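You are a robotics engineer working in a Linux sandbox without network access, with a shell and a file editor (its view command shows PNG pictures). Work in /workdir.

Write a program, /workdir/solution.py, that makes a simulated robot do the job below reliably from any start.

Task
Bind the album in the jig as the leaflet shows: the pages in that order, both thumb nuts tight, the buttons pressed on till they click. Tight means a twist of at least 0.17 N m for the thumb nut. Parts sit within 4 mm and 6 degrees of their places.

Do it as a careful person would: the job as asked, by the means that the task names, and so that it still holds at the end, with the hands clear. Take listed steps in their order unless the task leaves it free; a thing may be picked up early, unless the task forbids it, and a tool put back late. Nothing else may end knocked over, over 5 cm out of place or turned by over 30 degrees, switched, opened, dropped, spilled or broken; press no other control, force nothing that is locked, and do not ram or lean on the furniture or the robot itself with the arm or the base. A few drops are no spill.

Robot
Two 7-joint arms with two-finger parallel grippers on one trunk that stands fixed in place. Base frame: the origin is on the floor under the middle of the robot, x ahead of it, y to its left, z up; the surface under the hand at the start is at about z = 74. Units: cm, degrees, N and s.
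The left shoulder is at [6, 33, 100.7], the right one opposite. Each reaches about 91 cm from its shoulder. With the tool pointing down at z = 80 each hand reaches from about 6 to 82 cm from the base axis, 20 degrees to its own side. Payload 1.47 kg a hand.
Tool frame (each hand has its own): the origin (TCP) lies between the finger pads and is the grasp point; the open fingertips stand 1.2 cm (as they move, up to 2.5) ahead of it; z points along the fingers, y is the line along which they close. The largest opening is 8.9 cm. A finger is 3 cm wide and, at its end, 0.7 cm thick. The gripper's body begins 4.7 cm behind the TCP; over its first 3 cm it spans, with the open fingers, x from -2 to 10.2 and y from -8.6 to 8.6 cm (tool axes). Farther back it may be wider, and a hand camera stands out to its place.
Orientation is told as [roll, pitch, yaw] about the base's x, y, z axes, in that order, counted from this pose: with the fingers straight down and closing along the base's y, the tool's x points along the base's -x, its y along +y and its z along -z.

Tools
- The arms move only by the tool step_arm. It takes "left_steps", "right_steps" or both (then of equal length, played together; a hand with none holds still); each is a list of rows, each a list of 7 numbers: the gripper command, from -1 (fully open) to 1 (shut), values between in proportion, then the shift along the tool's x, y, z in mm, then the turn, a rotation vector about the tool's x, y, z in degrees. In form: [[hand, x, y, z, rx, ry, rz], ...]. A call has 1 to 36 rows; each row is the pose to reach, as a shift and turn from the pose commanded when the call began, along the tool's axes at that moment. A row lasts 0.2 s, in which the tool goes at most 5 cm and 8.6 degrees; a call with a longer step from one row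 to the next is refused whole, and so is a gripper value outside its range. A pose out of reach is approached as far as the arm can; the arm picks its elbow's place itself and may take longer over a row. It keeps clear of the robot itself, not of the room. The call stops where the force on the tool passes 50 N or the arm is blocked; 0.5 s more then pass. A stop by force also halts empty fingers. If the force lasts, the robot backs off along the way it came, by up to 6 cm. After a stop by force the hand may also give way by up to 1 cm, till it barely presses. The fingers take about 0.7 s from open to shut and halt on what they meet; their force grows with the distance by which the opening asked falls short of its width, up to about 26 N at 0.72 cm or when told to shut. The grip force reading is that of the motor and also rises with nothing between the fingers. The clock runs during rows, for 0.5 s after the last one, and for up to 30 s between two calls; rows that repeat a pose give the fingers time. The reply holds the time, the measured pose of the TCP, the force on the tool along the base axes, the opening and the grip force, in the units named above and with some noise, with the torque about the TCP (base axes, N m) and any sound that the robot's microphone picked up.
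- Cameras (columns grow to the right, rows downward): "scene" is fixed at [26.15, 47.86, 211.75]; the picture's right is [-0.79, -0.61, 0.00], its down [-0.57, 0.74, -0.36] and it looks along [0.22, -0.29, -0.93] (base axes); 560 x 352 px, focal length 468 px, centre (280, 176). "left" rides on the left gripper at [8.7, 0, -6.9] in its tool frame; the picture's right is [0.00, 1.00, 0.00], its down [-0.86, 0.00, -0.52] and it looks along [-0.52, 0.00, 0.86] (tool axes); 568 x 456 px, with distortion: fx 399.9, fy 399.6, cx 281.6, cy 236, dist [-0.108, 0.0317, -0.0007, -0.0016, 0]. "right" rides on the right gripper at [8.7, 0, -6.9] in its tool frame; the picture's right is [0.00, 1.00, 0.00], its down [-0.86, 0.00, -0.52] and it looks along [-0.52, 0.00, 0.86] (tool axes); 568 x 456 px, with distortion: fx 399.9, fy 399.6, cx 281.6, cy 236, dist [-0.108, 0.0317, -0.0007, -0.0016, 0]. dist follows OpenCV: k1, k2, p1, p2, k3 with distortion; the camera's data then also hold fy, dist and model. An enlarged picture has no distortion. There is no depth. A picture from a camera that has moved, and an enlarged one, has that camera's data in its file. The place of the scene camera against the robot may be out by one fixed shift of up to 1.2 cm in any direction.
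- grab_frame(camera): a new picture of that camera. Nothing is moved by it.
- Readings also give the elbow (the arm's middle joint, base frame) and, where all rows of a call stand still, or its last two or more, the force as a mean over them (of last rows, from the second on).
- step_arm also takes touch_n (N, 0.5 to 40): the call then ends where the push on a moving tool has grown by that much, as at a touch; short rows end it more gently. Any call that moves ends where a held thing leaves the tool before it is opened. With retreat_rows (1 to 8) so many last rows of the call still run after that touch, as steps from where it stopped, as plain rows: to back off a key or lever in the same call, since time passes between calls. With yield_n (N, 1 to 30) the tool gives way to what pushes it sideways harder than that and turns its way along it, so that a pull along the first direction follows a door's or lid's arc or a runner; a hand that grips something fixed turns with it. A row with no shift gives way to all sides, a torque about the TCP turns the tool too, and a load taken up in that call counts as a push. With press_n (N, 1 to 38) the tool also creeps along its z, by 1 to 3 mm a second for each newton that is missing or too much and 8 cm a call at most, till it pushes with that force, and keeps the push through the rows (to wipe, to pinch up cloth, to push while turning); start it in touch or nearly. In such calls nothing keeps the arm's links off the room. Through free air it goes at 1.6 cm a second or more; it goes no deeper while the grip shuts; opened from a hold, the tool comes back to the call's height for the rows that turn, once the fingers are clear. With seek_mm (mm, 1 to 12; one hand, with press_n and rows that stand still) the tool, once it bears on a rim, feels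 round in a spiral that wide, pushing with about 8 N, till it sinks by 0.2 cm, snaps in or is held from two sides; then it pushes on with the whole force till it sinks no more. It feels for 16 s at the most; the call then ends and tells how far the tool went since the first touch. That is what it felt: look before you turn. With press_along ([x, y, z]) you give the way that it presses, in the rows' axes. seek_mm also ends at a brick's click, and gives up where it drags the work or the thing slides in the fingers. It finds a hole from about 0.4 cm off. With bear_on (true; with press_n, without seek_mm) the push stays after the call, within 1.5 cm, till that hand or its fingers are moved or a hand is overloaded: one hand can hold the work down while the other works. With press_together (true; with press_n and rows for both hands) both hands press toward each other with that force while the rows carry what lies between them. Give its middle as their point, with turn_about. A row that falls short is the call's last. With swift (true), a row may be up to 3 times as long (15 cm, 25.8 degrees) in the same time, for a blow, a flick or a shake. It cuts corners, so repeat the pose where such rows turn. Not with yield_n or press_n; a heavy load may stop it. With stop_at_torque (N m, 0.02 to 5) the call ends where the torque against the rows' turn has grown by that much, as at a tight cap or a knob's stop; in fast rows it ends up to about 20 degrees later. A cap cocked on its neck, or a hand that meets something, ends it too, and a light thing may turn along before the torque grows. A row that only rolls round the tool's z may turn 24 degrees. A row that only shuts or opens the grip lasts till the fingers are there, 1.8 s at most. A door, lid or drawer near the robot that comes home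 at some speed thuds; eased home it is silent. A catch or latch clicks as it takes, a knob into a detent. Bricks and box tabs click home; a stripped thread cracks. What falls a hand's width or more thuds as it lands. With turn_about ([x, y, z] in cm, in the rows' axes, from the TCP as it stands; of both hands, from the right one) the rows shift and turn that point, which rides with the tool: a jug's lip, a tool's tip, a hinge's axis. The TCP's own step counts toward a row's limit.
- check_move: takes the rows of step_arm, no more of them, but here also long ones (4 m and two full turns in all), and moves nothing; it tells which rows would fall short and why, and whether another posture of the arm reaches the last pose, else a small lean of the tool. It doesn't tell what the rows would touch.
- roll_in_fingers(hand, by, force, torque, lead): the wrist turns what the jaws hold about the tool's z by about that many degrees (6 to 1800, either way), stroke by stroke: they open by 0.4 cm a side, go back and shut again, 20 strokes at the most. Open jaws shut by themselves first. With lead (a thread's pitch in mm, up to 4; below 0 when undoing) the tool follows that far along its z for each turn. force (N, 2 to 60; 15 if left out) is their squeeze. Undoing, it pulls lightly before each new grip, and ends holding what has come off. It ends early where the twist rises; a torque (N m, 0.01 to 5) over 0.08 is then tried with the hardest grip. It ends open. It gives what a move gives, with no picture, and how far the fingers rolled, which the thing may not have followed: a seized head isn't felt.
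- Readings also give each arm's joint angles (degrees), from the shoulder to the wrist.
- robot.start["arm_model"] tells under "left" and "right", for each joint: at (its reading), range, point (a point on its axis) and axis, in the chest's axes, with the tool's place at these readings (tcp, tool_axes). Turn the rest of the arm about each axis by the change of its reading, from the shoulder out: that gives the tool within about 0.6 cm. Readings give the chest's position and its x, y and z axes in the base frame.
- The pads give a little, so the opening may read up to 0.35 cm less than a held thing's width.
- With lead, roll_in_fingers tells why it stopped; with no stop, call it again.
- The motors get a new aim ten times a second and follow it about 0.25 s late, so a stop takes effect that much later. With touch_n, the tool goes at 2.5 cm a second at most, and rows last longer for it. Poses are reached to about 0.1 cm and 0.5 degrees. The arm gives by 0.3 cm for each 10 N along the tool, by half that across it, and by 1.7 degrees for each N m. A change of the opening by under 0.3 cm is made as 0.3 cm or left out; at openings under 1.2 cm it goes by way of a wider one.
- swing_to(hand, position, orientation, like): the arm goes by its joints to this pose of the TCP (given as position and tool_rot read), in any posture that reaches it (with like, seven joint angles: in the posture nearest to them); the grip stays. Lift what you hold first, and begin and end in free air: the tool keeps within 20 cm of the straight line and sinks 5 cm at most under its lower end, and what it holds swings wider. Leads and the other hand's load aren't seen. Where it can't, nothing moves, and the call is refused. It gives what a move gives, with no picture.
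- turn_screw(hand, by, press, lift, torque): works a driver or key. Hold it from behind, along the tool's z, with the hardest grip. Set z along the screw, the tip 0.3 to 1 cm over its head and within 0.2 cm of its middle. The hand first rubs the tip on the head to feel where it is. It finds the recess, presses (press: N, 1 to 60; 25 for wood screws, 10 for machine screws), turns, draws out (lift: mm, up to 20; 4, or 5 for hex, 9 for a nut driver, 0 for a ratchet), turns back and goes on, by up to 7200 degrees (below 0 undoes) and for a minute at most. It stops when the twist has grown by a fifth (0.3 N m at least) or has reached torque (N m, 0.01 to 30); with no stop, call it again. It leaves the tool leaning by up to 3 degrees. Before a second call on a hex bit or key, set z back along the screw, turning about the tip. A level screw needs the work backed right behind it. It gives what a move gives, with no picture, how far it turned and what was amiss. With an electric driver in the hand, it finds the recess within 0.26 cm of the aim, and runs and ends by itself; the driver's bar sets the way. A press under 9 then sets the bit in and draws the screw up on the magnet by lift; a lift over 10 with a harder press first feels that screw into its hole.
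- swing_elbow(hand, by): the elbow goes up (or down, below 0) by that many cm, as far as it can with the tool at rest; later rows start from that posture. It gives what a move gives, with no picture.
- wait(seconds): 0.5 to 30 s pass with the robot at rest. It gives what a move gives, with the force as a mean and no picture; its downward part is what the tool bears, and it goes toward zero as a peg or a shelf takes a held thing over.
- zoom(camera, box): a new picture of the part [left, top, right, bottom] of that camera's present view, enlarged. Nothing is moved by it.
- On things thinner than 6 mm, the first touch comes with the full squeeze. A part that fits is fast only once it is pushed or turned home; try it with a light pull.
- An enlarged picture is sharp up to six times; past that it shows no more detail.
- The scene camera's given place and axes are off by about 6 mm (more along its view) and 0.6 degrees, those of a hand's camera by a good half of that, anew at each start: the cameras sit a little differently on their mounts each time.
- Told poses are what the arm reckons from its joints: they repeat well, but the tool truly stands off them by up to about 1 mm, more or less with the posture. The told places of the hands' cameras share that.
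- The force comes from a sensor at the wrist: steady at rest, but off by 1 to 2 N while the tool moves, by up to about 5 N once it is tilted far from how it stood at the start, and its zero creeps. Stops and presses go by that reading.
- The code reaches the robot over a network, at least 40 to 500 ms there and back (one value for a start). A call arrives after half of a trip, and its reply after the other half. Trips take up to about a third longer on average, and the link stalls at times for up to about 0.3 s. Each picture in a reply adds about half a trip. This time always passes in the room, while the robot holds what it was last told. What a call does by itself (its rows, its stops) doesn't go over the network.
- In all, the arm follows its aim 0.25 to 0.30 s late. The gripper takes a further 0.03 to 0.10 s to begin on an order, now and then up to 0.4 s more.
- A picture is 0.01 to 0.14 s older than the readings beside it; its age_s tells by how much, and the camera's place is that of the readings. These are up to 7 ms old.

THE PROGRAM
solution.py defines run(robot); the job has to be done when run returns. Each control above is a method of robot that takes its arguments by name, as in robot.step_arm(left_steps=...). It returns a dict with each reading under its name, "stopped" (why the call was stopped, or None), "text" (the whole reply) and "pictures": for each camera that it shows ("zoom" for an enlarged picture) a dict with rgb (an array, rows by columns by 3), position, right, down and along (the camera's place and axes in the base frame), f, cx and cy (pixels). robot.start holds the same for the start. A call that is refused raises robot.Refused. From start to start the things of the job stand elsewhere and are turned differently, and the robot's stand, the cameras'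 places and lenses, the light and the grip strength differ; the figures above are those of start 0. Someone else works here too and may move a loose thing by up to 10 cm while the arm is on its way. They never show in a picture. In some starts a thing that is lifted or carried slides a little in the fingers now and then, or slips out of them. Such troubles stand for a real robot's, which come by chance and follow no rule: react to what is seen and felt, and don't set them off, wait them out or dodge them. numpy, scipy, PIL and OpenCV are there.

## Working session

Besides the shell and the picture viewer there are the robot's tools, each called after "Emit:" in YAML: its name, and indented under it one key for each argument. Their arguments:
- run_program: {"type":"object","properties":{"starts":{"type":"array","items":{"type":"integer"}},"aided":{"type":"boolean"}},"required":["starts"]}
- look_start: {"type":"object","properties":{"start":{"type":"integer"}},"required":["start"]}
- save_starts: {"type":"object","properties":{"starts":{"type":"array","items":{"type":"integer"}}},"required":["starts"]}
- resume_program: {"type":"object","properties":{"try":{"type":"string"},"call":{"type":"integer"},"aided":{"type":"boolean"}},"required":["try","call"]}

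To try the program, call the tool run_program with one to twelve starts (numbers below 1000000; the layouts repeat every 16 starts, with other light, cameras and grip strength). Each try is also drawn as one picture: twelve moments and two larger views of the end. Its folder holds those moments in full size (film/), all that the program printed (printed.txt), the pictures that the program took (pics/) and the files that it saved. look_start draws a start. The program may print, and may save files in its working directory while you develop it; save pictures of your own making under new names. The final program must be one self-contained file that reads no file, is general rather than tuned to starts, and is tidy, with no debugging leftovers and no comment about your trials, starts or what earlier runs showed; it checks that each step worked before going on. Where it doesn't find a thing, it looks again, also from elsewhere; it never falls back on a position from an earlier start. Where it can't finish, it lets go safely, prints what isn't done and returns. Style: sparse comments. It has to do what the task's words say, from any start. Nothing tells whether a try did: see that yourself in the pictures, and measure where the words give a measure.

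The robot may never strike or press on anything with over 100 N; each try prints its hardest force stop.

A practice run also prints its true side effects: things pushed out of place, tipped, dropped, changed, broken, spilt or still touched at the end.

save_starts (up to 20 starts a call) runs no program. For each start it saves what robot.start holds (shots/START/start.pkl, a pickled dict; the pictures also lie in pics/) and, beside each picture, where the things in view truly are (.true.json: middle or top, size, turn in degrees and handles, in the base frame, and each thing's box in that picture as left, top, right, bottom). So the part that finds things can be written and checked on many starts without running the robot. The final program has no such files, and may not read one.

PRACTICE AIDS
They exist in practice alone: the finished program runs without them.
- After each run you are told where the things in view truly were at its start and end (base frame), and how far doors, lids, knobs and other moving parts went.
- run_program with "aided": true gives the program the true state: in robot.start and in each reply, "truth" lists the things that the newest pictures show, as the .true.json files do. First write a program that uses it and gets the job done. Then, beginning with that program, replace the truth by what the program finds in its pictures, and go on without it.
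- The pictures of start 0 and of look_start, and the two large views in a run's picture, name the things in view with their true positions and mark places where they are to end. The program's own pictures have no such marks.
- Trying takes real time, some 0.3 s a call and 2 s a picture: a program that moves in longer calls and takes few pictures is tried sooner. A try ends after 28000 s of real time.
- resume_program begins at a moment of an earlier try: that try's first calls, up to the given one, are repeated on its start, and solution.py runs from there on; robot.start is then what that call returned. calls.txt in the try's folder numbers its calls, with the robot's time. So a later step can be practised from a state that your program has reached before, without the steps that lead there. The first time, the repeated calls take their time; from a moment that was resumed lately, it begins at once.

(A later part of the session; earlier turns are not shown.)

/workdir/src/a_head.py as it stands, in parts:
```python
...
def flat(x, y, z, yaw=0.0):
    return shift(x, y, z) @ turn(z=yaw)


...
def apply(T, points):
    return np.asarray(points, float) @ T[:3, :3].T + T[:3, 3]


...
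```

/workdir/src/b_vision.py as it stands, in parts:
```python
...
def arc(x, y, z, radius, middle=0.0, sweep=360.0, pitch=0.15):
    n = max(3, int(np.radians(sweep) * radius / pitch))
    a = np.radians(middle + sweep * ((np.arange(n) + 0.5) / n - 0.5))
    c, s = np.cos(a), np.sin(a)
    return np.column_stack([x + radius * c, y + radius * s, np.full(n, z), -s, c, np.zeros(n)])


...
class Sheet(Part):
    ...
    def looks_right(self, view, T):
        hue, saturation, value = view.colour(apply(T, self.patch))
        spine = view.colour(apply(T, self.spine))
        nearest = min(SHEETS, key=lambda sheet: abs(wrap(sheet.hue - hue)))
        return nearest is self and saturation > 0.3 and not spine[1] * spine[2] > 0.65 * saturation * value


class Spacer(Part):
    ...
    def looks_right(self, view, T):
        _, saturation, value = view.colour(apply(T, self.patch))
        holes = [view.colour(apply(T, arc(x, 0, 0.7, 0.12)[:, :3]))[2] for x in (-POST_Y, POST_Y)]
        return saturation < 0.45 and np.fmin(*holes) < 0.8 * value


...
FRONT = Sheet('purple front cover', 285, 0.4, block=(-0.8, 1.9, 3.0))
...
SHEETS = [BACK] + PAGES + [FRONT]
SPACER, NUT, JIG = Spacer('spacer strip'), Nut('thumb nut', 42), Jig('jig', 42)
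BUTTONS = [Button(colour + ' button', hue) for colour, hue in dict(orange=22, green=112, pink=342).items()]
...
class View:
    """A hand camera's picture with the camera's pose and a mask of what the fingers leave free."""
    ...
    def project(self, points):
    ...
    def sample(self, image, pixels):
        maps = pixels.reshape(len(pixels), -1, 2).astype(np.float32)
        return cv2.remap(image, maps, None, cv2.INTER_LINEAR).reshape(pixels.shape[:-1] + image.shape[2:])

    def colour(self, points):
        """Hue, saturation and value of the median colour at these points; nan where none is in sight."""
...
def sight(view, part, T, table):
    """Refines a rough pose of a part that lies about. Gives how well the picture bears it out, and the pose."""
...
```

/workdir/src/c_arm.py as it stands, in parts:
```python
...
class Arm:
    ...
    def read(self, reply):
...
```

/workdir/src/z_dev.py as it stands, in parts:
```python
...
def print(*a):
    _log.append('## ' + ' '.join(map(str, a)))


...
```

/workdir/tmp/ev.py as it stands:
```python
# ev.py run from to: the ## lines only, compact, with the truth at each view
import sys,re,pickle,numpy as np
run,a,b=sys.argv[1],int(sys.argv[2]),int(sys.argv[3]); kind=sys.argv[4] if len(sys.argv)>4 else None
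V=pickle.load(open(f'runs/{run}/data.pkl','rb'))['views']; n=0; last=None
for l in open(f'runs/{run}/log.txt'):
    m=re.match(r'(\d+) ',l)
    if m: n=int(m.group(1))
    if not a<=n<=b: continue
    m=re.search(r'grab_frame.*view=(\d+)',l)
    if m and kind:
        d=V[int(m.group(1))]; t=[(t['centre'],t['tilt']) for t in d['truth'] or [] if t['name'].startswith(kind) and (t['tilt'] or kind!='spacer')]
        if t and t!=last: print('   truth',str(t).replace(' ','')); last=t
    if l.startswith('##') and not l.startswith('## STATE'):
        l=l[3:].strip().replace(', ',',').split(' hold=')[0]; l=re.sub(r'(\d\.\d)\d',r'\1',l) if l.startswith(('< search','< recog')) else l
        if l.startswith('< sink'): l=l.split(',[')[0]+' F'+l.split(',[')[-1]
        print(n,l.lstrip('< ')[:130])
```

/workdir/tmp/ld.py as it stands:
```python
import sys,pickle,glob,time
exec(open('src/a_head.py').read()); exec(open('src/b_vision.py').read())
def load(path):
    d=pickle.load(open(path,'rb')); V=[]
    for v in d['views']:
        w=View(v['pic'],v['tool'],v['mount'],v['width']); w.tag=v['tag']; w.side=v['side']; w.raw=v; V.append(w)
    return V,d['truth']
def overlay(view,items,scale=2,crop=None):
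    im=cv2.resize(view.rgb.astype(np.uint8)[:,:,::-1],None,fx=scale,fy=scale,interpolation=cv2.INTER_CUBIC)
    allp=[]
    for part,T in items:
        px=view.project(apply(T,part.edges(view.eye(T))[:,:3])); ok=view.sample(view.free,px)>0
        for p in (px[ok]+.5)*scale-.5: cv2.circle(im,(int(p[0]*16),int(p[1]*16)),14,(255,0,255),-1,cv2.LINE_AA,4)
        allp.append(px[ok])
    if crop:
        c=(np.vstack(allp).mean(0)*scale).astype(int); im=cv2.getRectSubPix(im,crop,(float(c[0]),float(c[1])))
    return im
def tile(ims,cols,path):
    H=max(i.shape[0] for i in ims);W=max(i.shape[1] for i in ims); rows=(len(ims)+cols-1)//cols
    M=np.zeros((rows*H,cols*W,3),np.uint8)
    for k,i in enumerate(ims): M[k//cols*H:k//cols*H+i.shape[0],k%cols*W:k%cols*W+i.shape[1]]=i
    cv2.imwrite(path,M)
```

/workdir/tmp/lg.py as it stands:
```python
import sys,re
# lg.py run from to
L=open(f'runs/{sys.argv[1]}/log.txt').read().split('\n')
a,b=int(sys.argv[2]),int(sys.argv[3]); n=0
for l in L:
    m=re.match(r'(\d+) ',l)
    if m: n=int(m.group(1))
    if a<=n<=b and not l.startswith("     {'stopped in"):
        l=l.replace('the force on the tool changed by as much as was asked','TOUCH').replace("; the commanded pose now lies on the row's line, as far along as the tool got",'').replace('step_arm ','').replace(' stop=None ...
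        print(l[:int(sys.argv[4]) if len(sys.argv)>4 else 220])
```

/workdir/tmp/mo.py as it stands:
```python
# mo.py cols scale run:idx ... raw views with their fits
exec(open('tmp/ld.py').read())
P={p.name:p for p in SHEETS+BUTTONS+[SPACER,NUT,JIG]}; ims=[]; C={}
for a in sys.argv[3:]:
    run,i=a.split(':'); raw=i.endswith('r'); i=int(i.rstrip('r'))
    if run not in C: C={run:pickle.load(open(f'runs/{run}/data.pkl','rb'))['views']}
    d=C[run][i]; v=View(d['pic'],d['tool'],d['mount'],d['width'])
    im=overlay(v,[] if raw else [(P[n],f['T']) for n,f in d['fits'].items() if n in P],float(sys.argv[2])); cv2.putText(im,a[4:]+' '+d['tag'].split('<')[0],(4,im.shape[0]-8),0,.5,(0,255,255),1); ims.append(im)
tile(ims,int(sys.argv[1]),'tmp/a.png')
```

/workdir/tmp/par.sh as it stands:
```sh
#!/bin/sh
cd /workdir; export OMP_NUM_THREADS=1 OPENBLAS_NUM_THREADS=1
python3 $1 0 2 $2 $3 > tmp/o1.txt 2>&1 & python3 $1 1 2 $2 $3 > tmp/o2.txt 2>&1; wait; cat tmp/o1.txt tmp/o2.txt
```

```bash
cd /workdir; cat > tmp/t48.py <<'E'
exec(open('tmp/ld.py').read())
V,_=load('runs/036_start162/data.pkl')
for i in (81,82,85,88,91,94,97):
    v=V[i]; s,T=sight(v,FRONT,flat(64.95,-34.45,74.55,-92.3),73.95)
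    n=(v.sample(v.free,v.project(apply(T,FRONT.spine)))>0).sum()
    print(i,round(s,2),v.colour(apply(T,FRONT.patch)).round(2),v.colour(apply(T,FRONT.spine)).round(2),n,FRONT.looks_right(v,T))
E
python3 tmp/t48.py; python3 tmp/mo.py 3 1 036_start162:81 036_start162:82r 036_start162:97r; python3 tmp/ev.py 036_start122 338 471 thumb
```

```text
81 0.94 [3.1959e+02 4.8000e-01 2.7000e-01] [23.76  0.43  0.18] 27 True
82 0.94 [3.2667e+02 4.8000e-01 2.3000e-01] [23.61  0.43  0.18] 27 False
85 0.95 [3.2416e+02 4.7000e-01 2.7000e-01] [24.04  0.42  0.19] 27 False
88 0.94 [3.2139e+02 4.6000e-01 3.0000e-01] [24.2   0.42  0.21] 27 False
91 0.94 [3.2715e+02 4.7000e-01 2.5000e-01] [24.41  0.42  0.2 ] 27 False
94 0.92 [3.2469e+02 4.7000e-01 3.1000e-01] [25.05  0.41  0.23] 27 False
97 0.94 [3.2042e+02 4.5000e-01 3.0000e-01] [24.48  0.42  0.21] 27 True
338 !! Amiss  in fit_part:1412 (fit_part)
338 > put_down thumb
340 sink (-0.20,to,-0.60 F0.3,-0.7,0.1])
342 put_down <32.35 3.32 74.01 y180.0 t0.0>
   truth [([55.9,-2.6,80.7],0),([32.5,3.3,74.6],0)]
344 recognise (v78,thumb,<32.5 3.3 74.0 y180.0 t0.0>,0.9)
346 recognise (v79,thumb,<32.4 3.3 74.0 y180.0 t0.0>,0.9)
347 sink (-0.04,to,0.00 F-0.1,-0.6,0.2])
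348 take (l,True,2.40,[0.01,0.0,0.05,0.0,-0.0,-0.1])
   truth [([55.9,-2.6,80.7],0),([45.6,-0.1,83.3],1)]
351 fit v80 thumb q=0.93 d=[0.03,0.03,0.03,0.0,-0.0,-0.0]
351 look_at_load [0.04,0.03,0.08,0.0,-0.0,-0.1]
351 fit v80 posts q=0.93 d=[-0.01,-0.01,-0.01,-0.0,-0.0,-0.0]
351 find_album [0.01,-0.01,-0.01,-0.0,-0.0,-0.0]
351 DROP in hover
353 !! Slipped  in play:700 (fit_part)
353 The thumb nut slipped out of the fingers and is taken anew.
   truth [([55.8,-2.6,80.7],0),([49.8,-2.8,81.5],29)]
360 search (thumb,<49.8 -2.6 81.7 y148.6 t0.1>,(thumb,<49.7 -2.8 80.8 y-0.0 t10.4>))
366 recognise (v82,thumb,<49.8 -3.0 80.7 y-0.0 t0.0>,0.9)
368 recognise (v83,thumb,<49.4 -2.6 80.5 y2.2 t22.4>,0.9)
369 sink (0.08,to,0.00 F0.0,-0.8,0.2])
372 !! Amiss  in take:1178 (take)
   truth [([55.8,-2.7,80.7],0),([49.3,-3.1,81.3],63)]
383 search (thumb,<49.4 -2.6 80.5 y2.2 t22.4>,(thumb/OnEdge,<49.0 -3.1 80.1 y40.4 t16.9>))
388 recognise (v87,thumb/OnEdge,<49.2 -3.0 80.1 y44.3 t11.6>,0.6)
391 recognise (v88,thumb,None,(0.3,<49.3 -3.1 80.3 y44.3 t8.4>))
391 !! Amiss  in approach:1136 (take)
402 search (thumb,<49.2 -3.0 80.1 y44.3 t11.6>,(thumb/OnEdge,<49.0 -3.1 80.1 y40.7 t16.4>))
407 recognise (v92,thumb/OnEdge,<49.3 -3.1 80.1 y44.3 t12.0>,0.6)
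410 recognise (v93,thumb,None,(0.2,<46.5 -6.0 74.1 y46.8 t17.4>))
410 !! Amiss  in approach:1136 (take)
469 !! Stuck the thumb nut was not found in search:959 (search)
469 Stopped: the thumb nut was not found. Not fitted: thumb nut,orange button,green button,pink button.
```

View /workdir/tmp/a.png

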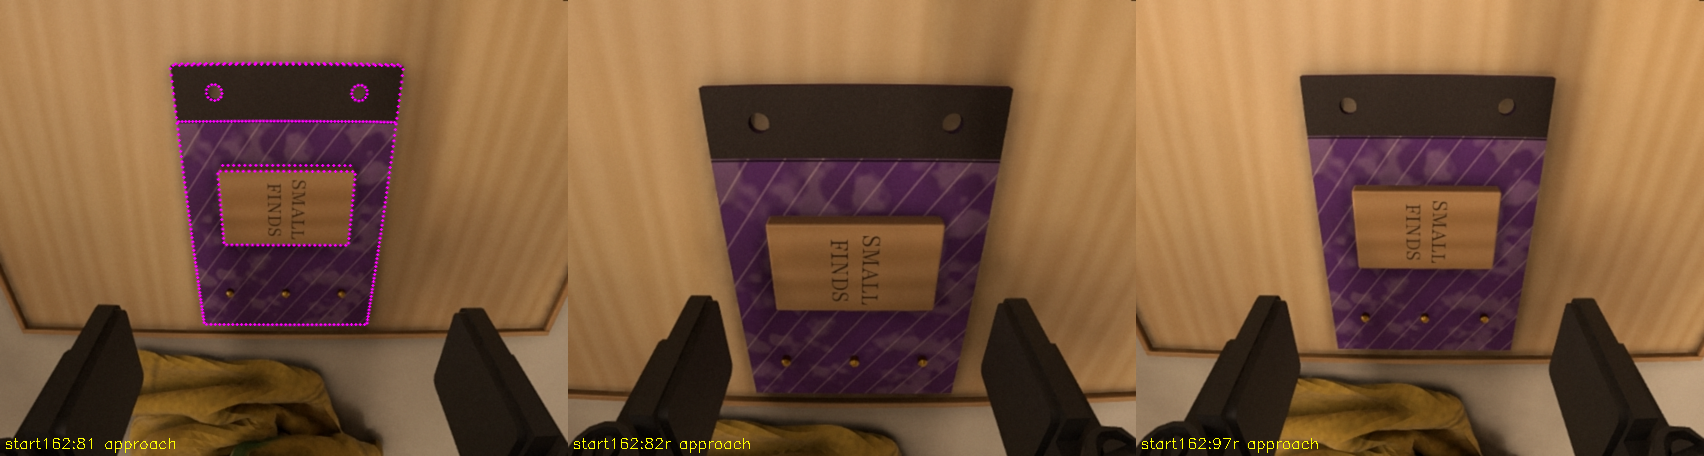

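```bash
cd /workdir; cat > tmp/t49.py <<'E'
exec(open('tmp/ld.py').read())
P={p.name:p for p in SHEETS+BUTTONS+[SPACER,NUT,JIG]}; out=[]
def rgb(v,pts):
    px=v.project(pts); ok=v.sample(v.free,px)>0
    return np.median(v.sample(v.rgb,px)[ok],0) if ok.any() else np.full(3,np.nan)
for path in sorted(glob.glob('runs/0[123]*/data.pkl'))[int(sys.argv[1])::2]:
    try: D=pickle.load(open(path,'rb'))['views']
    except Exception: continue
    for i,d in enumerate(D):
        if not isinstance(d.get('fits'),dict) or not d['tag'].startswith(('approach','find_jig')): continue
        v=None
        for n,f in d['fits'].items():
            if n not in P or f.get('posture') in('Upturned','OnEdge'): continue
            v=v or View(d['pic'],d['tool'],d['mount'],d['width']); p=P[n]; T=f['T']
            if p is JIG: pts=[[x*sx,y*sy,1.45] for x,y in((5.8,5.35),(6.6,5.35),(7.65,4.6),(7.65,3.6)) for sx in(-1,1) for sy in(-1,1)]
            else: pts=p.patch if p.radius>3 else arc(0,0,p.height,0.55,pitch=0.08)[:,:3]
            fing=np.median(v.rgb[2:-2,2:-2][v.free[2:-2,2:-2]==0],0)
            out.append((path[5:-9],d['side'],i,n,rgb(v,apply(T,pts)),fing,rgb(v,apply(T,p.spine)) if p in SHEETS else None,d['width']))
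pickle.dump(out,open('tmp/col%s.pkl'%sys.argv[1],'wb')); print(len(out))
E
time tmp/par.sh tmp/t49.py
cat > tmp/t50.py <<'E'
import pickle,numpy as np,cv2
O=pickle.load(open('tmp/col0.pkl','rb'))+pickle.load(open('tmp/col1.pkl','rb'))
hsv=lambda c:cv2.cvtColor(np.float32(c).reshape(1,-1,3)/255,cv2.COLOR_RGB2HSV)[0]
print(len({(o[0].split('start')[1]) for o in O}),'starts')
keys={}
for o in O: keys.setdefault(o[:2],[]).append(o[5])
F=np.array([o[5] for o in O]); print('finger rgb',np.percentile(F,[1,50,99],axis=0).round(0).tolist(),'chroma',np.percentile(F/F.mean(1,keepdims=True),[1,50,99],axis=0).round(2).tolist())
for n in sorted({o[3] for o in O}):
    S=[o for o in O if o[3]==n and np.isfinite(o[4]).all()]; c=np.array([o[4] for o in S]); f=np.array([o[5] for o in S])
    for name,k in (('raw',c),('view',c*f.mean(1,keepdims=True)/f)):
        h=hsv(k); m=np.degrees(np.angle(np.exp(1j*np.radians(h[:,0])).mean()))%360; hh=(h[:,0]-m+180)%360-180+m
        print('%-20s %4d %-5s hue'%(n,len(S),name),np.percentile(hh,[0,1,50,99,100]).round(0),'sat',np.percentile(h[:,1],[0,1,50,99,100]).round(2))
E
python3 tmp/t50.py
```

```text
1858
1701
68 starts
finger rgb [[24.0, 23.0, 18.0], [39.0, 35.0, 28.0], [62.0, 54.0, 44.0]] chroma [[0.95, 0.94, 0.69], [1.14, 1.02, 0.83], [1.33, 1.12, 0.98]]
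blue page             209 raw   hue [211. 211. 215. 217. 217.] sat [0.51 0.53 0.66 0.71 0.73]
blue page             209 view  hue [215. 216. 218. 222. 222.] sat [0.59 0.62 0.73 0.78 0.79]
brown back cover      180 raw   hue [23. 24. 27. 31. 32.] sat [0.5  0.52 0.62 0.7  0.72]
brown back cover      180 view  hue [22. 22. 28. 33. 37.] sat [0.35 0.36 0.46 0.54 0.56]
green button          184 raw   hue [ 96.  99. 107. 114. 115.] sat [0.38 0.46 0.6  0.69 0.7 ]
green button          184 view  hue [105. 108. 121. 137. 138.] sat [0.33 0.4  0.53 0.59 0.6 ]
jig                   108 raw   hue [37. 38. 41. 47. 54.] sat [0.55 0.72 0.76 0.82 0.82]
jig                   108 view  hue [39. 40. 45. 51. 60.] sat [0.46 0.66 0.7  0.76 0.76]
orange button         282 raw   hue [18. 20. 24. 26. 26.] sat [0.46 0.63 0.85 0.92 0.94]
orange button         282 view  hue [-4. 17. 25. 29. 29.] sat [0.29 0.53 0.8  0.88 0.9 ]
pink button           169 raw   hue [341. 344. 354. 361. 362.] sat [0.28 0.36 0.44 0.51 0.54]
pink button           169 view  hue [296. 297. 324. 347. 349.] sat [0.25 0.32 0.37 0.52 0.54]
purple front cover    198 raw   hue [271. 272. 298. 319. 321.] sat [0.36 0.37 0.42 0.48 0.51]
purple front cover    198 view  hue [257. 259. 265. 279. 279.] sat [0.41 0.43 0.52 0.59 0.6 ]
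red page              203 raw   hue [2. 2. 4. 6. 6.] sat [0.69 0.69 0.76 0.81 0.82]
red page              203 view  hue [353. 355. 359. 362. 363.] sat [0.57 0.57 0.65 0.74 0.76]
spacer strip          966 raw   hue [28. 30. 38. 55. 62.] sat [0.12 0.12 0.25 0.35 0.37]
spacer strip          966 view  hue [ 32.  36. 208. 382. 389.] sat [0.   0.01 0.11 0.29 0.38]
teal page             182 raw   hue [168. 168. 175. 181. 182.] sat [0.61 0.62 0.68 0.73 0.74]
teal page             182 view  hue [183. 184. 190. 196. 196.] sat [0.63 0.66 0.75 0.8  0.83]
thumb nut             640 raw   hue [33. 35. 41. 54. 61.] sat [0.17 0.54 0.8  0.9  0.94]
thumb nut             640 view  hue [ 30.  33.  43.  68. 151.] sat [0.06 0.38 0.74 0.86 0.92]
yellow page           238 raw   hue [38. 39. 44. 48. 48.] sat [0.78 0.79 0.86 0.92 0.93]
yellow page           238 view  hue [44. 44. 50. 58. 63.] sat [0.73 0.74 0.8  0.87 0.88]
real	0m19.350s
user	0m13.469s
sys	0m15.023s
```

```bash
cd /workdir; python3 tmp/ev.py 036_start166 355 800 thumb | head -70; echo; python3 tmp/ev.py 036_start112 443 655 thumb | head -60
```

```text
356 sink (-0.06,to,0.00 F0.4,-0.1,-0.1])
357 take (l,False,2.44,[-0.33,0.0,-0.25,1.06,22.97,0.25])
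358 !! Amiss  in fit_part:1412 (fit_part)
358 > put_down thumb
358 DROP in carry
360 !! Slipped  in play:700 (put_down)
360 The thumb nut slipped out of the fingers and is taken anew.
   truth [([58.2,7.4,80.7],0),([46.3,18.3,75.3],90)]
419 search (thumb,<48.5 -0.9 77.3 y118.5 t23.0>,(thumb/OnEdge,<72.8 11.4 74.6 y165.5 t0.0>))
422 recognise (v95,thumb,None,(0.2,<72.7 11.9 74.5 y165.2 t21.1>))
422 !! Amiss  in approach:1136 (take)
428 search (thumb,<72.8 11.4 74.6 y165.5 t0.0>,(thumb/OnEdge,<73.0 11.8 75.5 y166.8 t3.0>))
430 recognise (v99,thumb,None,(0.3,<72.1 11.8 73.9 y163.8 t22.8>))
430 !! Amiss  in approach:1136 (take)
436 search (thumb,<73.0 11.8 75.5 y166.8 t3.0>,(thumb/OnEdge,<59.9 15.4 74.6 y77.5 t0.0>))
439 recognise (v103,thumb,<47.0 18.2 73.9 y-0.7 t10.7>,0.7)
443 recognise (v104,thumb/OnEdge,<46.5 18.3 74.0 y12.8 t0.0>,0.7)
445 recognise (v105,thumb/OnEdge,<46.4 18.2 74.0 y13.0 t0.0>,0.8)
447 recognise (v106,thumb/OnEdge,<46.4 18.2 74.0 y12.9 t0.0>,0.9)
448 sink (-0.00,to,0.00 F0.5,-0.5,-0.1])
449 take (l,True,2.44,[-0.0,0.0,-0.03,0.1,0.3,0.07])
450 > turn_up thumb/OnEdge
450 > put_down thumb/OnEdge
451 !! Slipped  in play:700 (put_down)
451 The thumb nut slipped out of the fingers and is taken anew.
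   truth [([58.2,7.4,80.7],0),([9.0,12.9,5.8],90)]
507 search (thumb,<44.7 10.0 76.9 y129.6 t0.2>,(thumb/OnEdge,<56.3 6.6 74.6 y168.3 t0.0>))
512 recognise (v122,thumb,None,(0.2,<55.1 6.8 75.7 y169.5 t16.9>))
512 !! Amiss  in approach:1136 (take)
523 search (thumb,<56.3 6.6 74.6 y168.3 t0.0>,(thumb/OnEdge,<58.3 14.9 80.1 y160.3 t9.8>))
526 recognise (v126,thumb,None,(0.0,<60.1 14.4 82.4 y160.1 t13.0>))
526 !! Amiss  in approach:1136 (take)
582 search (thumb,<58.3 14.9 80.1 y160.3 t9.8>,(thumb/OnEdge,<72.7 26.4 74.6 y179.8 t0.0>))
585 recognise (v142,thumb,None,(0.2,<71.9 26.4 74.0 y179.8 t0.0>))
585 !! Amiss  in approach:1136 (take)
591 search (thumb,<72.7 26.4 74.6 y179.8 t0.0>,(thumb/OnEdge,<72.7 26.4 74.0 y179.4 t0.0>))
593 recognise (v146,thumb,None,(0.1,<72.8 26.5 74.0 y179.4 t0.0>))
593 !! Amiss  in approach:1136 (take)
649 search (thumb,<72.7 26.4 74.0 y179.4 t0.0>,(thumb/OnEdge,<56.3 6.6 74.6 y167.7 t0.0>))
654 recognise (v162,thumb,None,(0.1,<55.6 7.6 75.0 y167.2 t14.0>))
654 !! Amiss  in approach:1136 (take)
715 !! Amiss  in search:958 (search)
722 search (thumb,<56.3 6.6 74.6 y167.7 t0.0>,(thumb/OnEdge,<71.8 12.7 74.0 y77.0 t0.0>))
726 recognise (v181,thumb,None,(0.2,<72.3 13.3 74.4 y74.6 t33.8>))
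726 !! Amiss  in approach:1136 (take)
782 search (thumb,<71.8 12.7 74.0 y77.0 t0.0>,(thumb/OnEdge,<72.9 11.4 74.6 y165.2 t0.0>))
785 recognise (v197,thumb,None,(0.1,<73.3 11.6 74.3 y164.7 t18.1>))
785 !! Amiss  in approach:1136 (take)
791 search (thumb,<72.9 11.4 74.6 y165.2 t0.0>,(thumb/OnEdge,<57.0 5.3 74.0 y79.4 t0.0>))
794 recognise (v201,thumb,None,(0.2,<56.9 6.1 74.4 y76.8 t32.9>))
794 !! Amiss  in approach:1136 (take)
794 !! Stuck the thumb nut could not be fitted in install:1439 (install)
794 Stopped: the thumb nut could not be fitted. Not fitted: thumb nut,orange button,green button,pink button.

443 DROP in carry
445 !! Slipped  in play:700 (fit_part)
445 The thumb nut slipped out of the fingers and is taken anew.
   truth [([46.0,12.5,75.3],90),([57.2,10.3,80.7],0)]
451 search (thumb,<52.8 16.5 82.6 y175.8 t0.3>,(thumb/OnEdge,<56.2 17.4 74.0 y174.0 t0.0>))
456 recognise (v103,thumb,None,(0.2,<57.1 17.7 73.9 y173.7 t4.8>))
456 !! Amiss  in approach:1136 (take)
467 search (thumb,<56.2 17.4 74.0 y174.0 t0.0>,(thumb/OnEdge,<69.4 7.1 74.0 y86.3 t0.0>))
472 recognise (v107,thumb,None,(0.2,<69.6 7.4 74.3 y87.8 t22.5>))
472 !! Amiss  in approach:1136 (take)
   truth [([57.2,10.3,80.7],0)]
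   truth [([46.0,12.5,75.3],90),([57.2,10.3,80.7],0)]
483 search (thumb,<69.4 7.1 74.0 y86.3 t0.0>,(thumb/OnEdge,<57.0 8.0 74.6 y83.8 t0.0>))
487 recognise (v111,thumb,None,(0.1,<57.6 7.3 74.8 y84.4 t11.8>))
487 !! Amiss  in approach:1136 (take)
   truth [([57.2,10.3,80.7],0)]
   truth [([46.0,12.5,75.3],90),([57.2,10.3,80.7],0)]
   truth [([57.2,10.3,80.7],0)]
   truth [([46.0,12.5,75.3],90),([57.2,10.3,80.7],0)]
543 search (thumb,<57.0 8.0 74.6 y83.8 t0.0>,(thumb/OnEdge,<55.6 9.1 74.6 y177.9 t0.0>))
546 recognise (v127,thumb/OnEdge,<69.6 7.1 74.0 y84.9 t0.0>,0.7)
552 recognise (v128,thumb,None,(0.2,<70.2 7.2 74.5 y88.6 t30.9>))
552 !! Amiss  in approach:1136 (take)
   truth [([57.2,10.3,80.7],0)]
   truth [([46.0,12.5,75.3],90),([57.2,10.3,80.7],0)]
563 search (thumb,<69.6 7.1 74.0 y84.9 t0.0>,(thumb/OnEdge,<57.0 8.0 74.6 y83.6 t0.0>))
567 recognise (v132,thumb,None,(0.1,<57.5 7.7 74.6 y83.6 t0.0>))
567 !! Amiss  in approach:1136 (take)
   truth [([57.2,10.3,80.7],0)]
   truth [([46.0,12.5,75.3],90),([57.2,10.3,80.7],0)]
   truth [([57.2,10.3,80.7],0)]
   truth [([46.0,12.5,75.3],90),([57.2,10.3,80.7],0)]
624 search (thumb,<57.0 8.0 74.6 y83.6 t0.0>,(thumb/OnEdge,<55.6 9.1 74.6 y177.9 t0.0>))
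627 recognise (v148,thumb,None,(0.2,<56.8 8.6 74.0 y179.4 t28.4>))
627 !! Amiss  in approach:1136 (take)
634 search (thumb,<55.6 9.1 74.6 y177.9 t0.0>,(thumb/OnEdge,<46.1 12.4 73.7 y104.3 t4.8>))
637 recognise (v152,thumb/OnEdge,<46.2 12.3 74.0 y104.7 t0.0>,0.8)
639 recognise (v153,thumb/OnEdge,<46.1 12.4 74.0 y104.9 t0.0>,0.9)
640 sink (-0.04,to,0.00 F0.1,-0.5,0.3])
641 take (l,True,2.49,[0.01,0.0,-0.05,-0.1,-0.0,-0.24])
642 > turn_up thumb/OnEdge
642 > put_down thumb/OnEdge
644 sink (-0.04,to,-0.60 F0.3,-0.6,0.3])
646 put_down <42.43 8.80 74.03 y90.0 t0.0>
648 sink (0.34,to,0.00 F1.4,-0.8,5.2])
651 sink (1.02,to,0.45 F0.4,-1.2,-0.2])
653 !! Amiss  in fit_part:1410 (fit_part)
   truth [([42.3,9.2,74.6],180),([57.2,10.3,80.7],0)]
655 search (thumb,<42.4 8.8 74.0 y90.0 t0.0>,(thumb,<42.4 9.0 74.0 y0.0 t0.0>))
```

```bash
cd /workdir; python3 tmp/lg.py 036_start122 366 372 200; python3 tmp/mo.py 4 0.8 036_start122:81r 036_start122:82 036_start122:83 036_start122:87r; grep -c "WEAK" runs/036*/log.txt | tr '\n' ' '; echo; n=$(grep -n "WEAK" runs/036_start160/log.txt | head -1| cut -d: -f1); python3 tmp/ev.py 036_start160 500 585 | cut -c1-90
```

```text
366 grab_frame {'camera': 'left'} view=82
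## < recognise (v82,thumb,<49.89 -3.03 80.71 y-0.0 t0.0>,0.94)
367 t=817 l {'touch_n': 8} n=4 [49.94,-2.98,89.77] [0.1,0.3,135.2] w=3.52 F=[0.1,-0.3,-0.2] M=[0.05,0.02,0.0] J=[38,22,1,100,0,58,-5]
368 grab_frame {'camera': 'left'} view=83
## < recognise (v83,thumb,<49.44 -2.63 80.54 y2.2 t22.4>,0.96)
369 t=822 l {'touch_n': 3.0} n=16 [49.76,-2.85,84.06] [0.3,0.0,136.9] w=3.52 F=[0.0,-0.8,0.2] M=[0.11,0.0,0.01] J=[38,26,1,103,0,50,-4]
## < sink (0.08,to,0.00,[0.06,0.0,-0.22,0.2,-0.3],[0.0,-0.8,0.2])
370 t=824 l {} n=1 [49.95,-2.8,84.4] [0.0,0.3,137.3] w=1.52 F=[0.1,-0.9,0.5] M=[0.07,0.05,0.01] J=[38,26,1,103,0,50,-3] stop=row 1 (left hand): the held thing left the tool; the commanded pose is now 
371 t=825 l {} n=1 [49.95,-2.8,84.4] [0.1,0.3,137.3] w=3.39 F=[0.3,-0.7,-0.2] M=[0.1,0.04,0.0] J=[38,26,1,103,0,50,-3]
372 t=826 l {} n=2 [49.95,-2.83,88.35] [0.1,0.3,137.3] w=3.39 F=[0.2,-0.5,-0.4] M=[0.07,0.03,0.01] J=[38,23,1,101,0,56,-3]
## !! Amiss  in take:1178 (take) hold=<-0.04 0.03 2.90 y0.1 t0.0>
runs/036_start112/log.txt:0 runs/036_start114/log.txt:0 runs/036_start115/log.txt:0 runs/036_start118/log.txt:3 runs/036_start122/log.txt:0 runs/036_start160/log.txt:0 runs/036_start162/log.txt:1 runs/036_start165/log.txt:0 runs/036_start166/log.txt:0 runs/036_start170/log.txt:1 runs/036_start171/log.txt:0 runs/036_start174/log.txt:0 
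500 sink (-0.03,to,0.00 F0.7,0.1,0.6])
501 take (l,True,1.95,[-0.02,0.0,0.02,-0.1,0.2,-0.0])
502 DROP in carry
504 !! Slipped  in play:700 (fit_part)
504 The green button slipped out of the fingers and is taken anew.
560 search (green,<67.9 14.1 81.9 y92.0 t0.9>,(green,<68.5 2.9 74.3 y-0.1 t30.5>))
563 recognise (v125,green/OnEdge,<68.4 3.1 73.9 y145.0 t0.0>,0.7)
565 recognise (v126,green/OnEdge,<68.3 3.1 73.9 y145.4 t0.0>,0.9)
567 recognise (v127,green/OnEdge,<68.3 3.1 73.9 y145.6 t0.0>,0.9)
568 sink (0.49,to,0.00 F0.5,0.2,0.5])
569 take (l,False,1.89,[1.03,0.0,-0.49,-0.1,0.1,0.26])
570 > turn_up green/OnEdge
570 > put_down green/OnEdge
572 sink (0.01,to,-0.60 F0.9,0.0,0.6])
574 put_down <42.37 9.76 73.96 y90.0 t0.0>
576 sink (0.42,to,0.00 F0.5,0.2,1.5])
579 sink (1.02,to,0.45 F0.6,0.0,1.0])
581 !! Amiss  in fit_part:1410 (fit_part)
583 search (green,<42.3 9.7 73.9 y90.0 t0.0>,(green,<42.2 9.6 73.9 y0.0 t0.0>))
585 recognise (v129,green,<42.2 9.6 73.9 y0.0 t0.0>,0.8)
```

View /workdir/tmp/a.png

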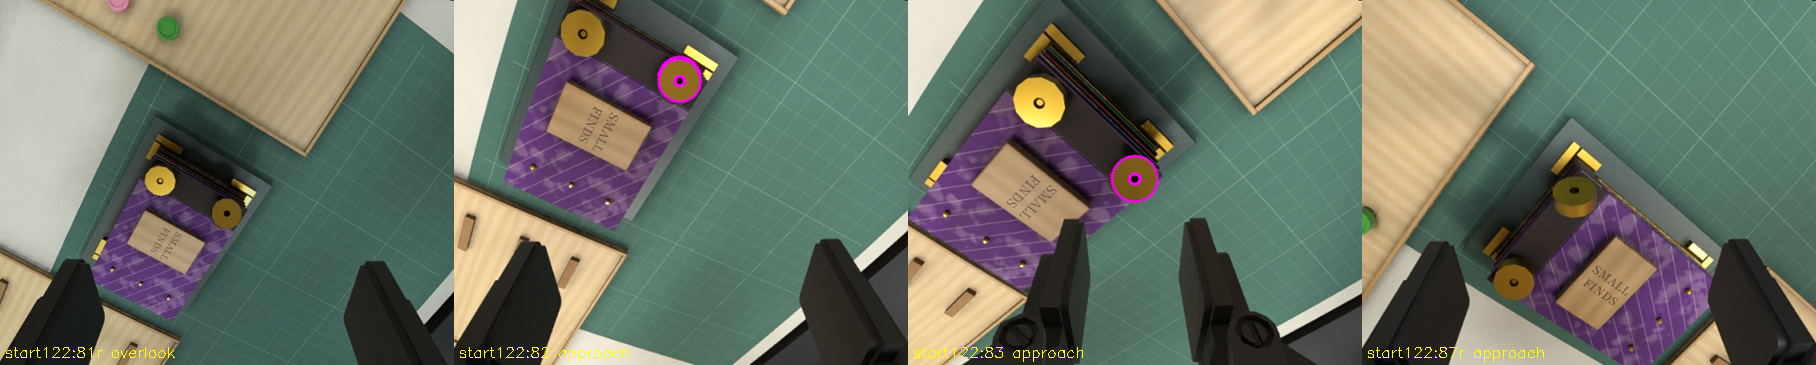

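```bash
cd /workdir && ls && wc -l src/*.py && cat build.sh && cat tmp/ed.py && diff tmp/final_035.py solution.py && echo same
```

```text
base.py
build.sh
data
exp.py
geo.py
pics
runs
shots
solution.py
src
src_old1
src_old2
src_old3
src_old4
src_old5
src_old6
src_old7
src_old8
start0
tmp
   90 src/a_head.py
  506 src/b_vision.py
  197 src/c_arm.py
  672 src/d_task.py
  137 src/z_dev.py
 1602 total
#!/bin/sh
cd /workdir
if [ "$1" = final ]; then cat src/a_head.py src/b_vision.py src/c_arm.py src/d_task.py > solution.py
else cat src/a_head.py src/b_vision.py src/c_arm.py src/d_task.py $1 src/z_dev.py > solution.py; fi
python3 -c "import ast;ast.parse(open('/workdir/solution.py').read())" && wc -l solution.py
class Ed:
    def __init__(s,p): s.p='/workdir/src/'+p; s.s=open(s.p).read()
    def rep(s,a,b):
        assert s.s.count(a)==1,(s.s.count(a),a); s.s=s.s.replace(a,b); open(s.p,'w').write(s.s)
    def between(s,a,b,new):
        i=s.s.index(a); j=s.s.index(b,i); s.s=s.s[:i]+new+s.s[j:]; open(s.p,'w').write(s.s)
same
```

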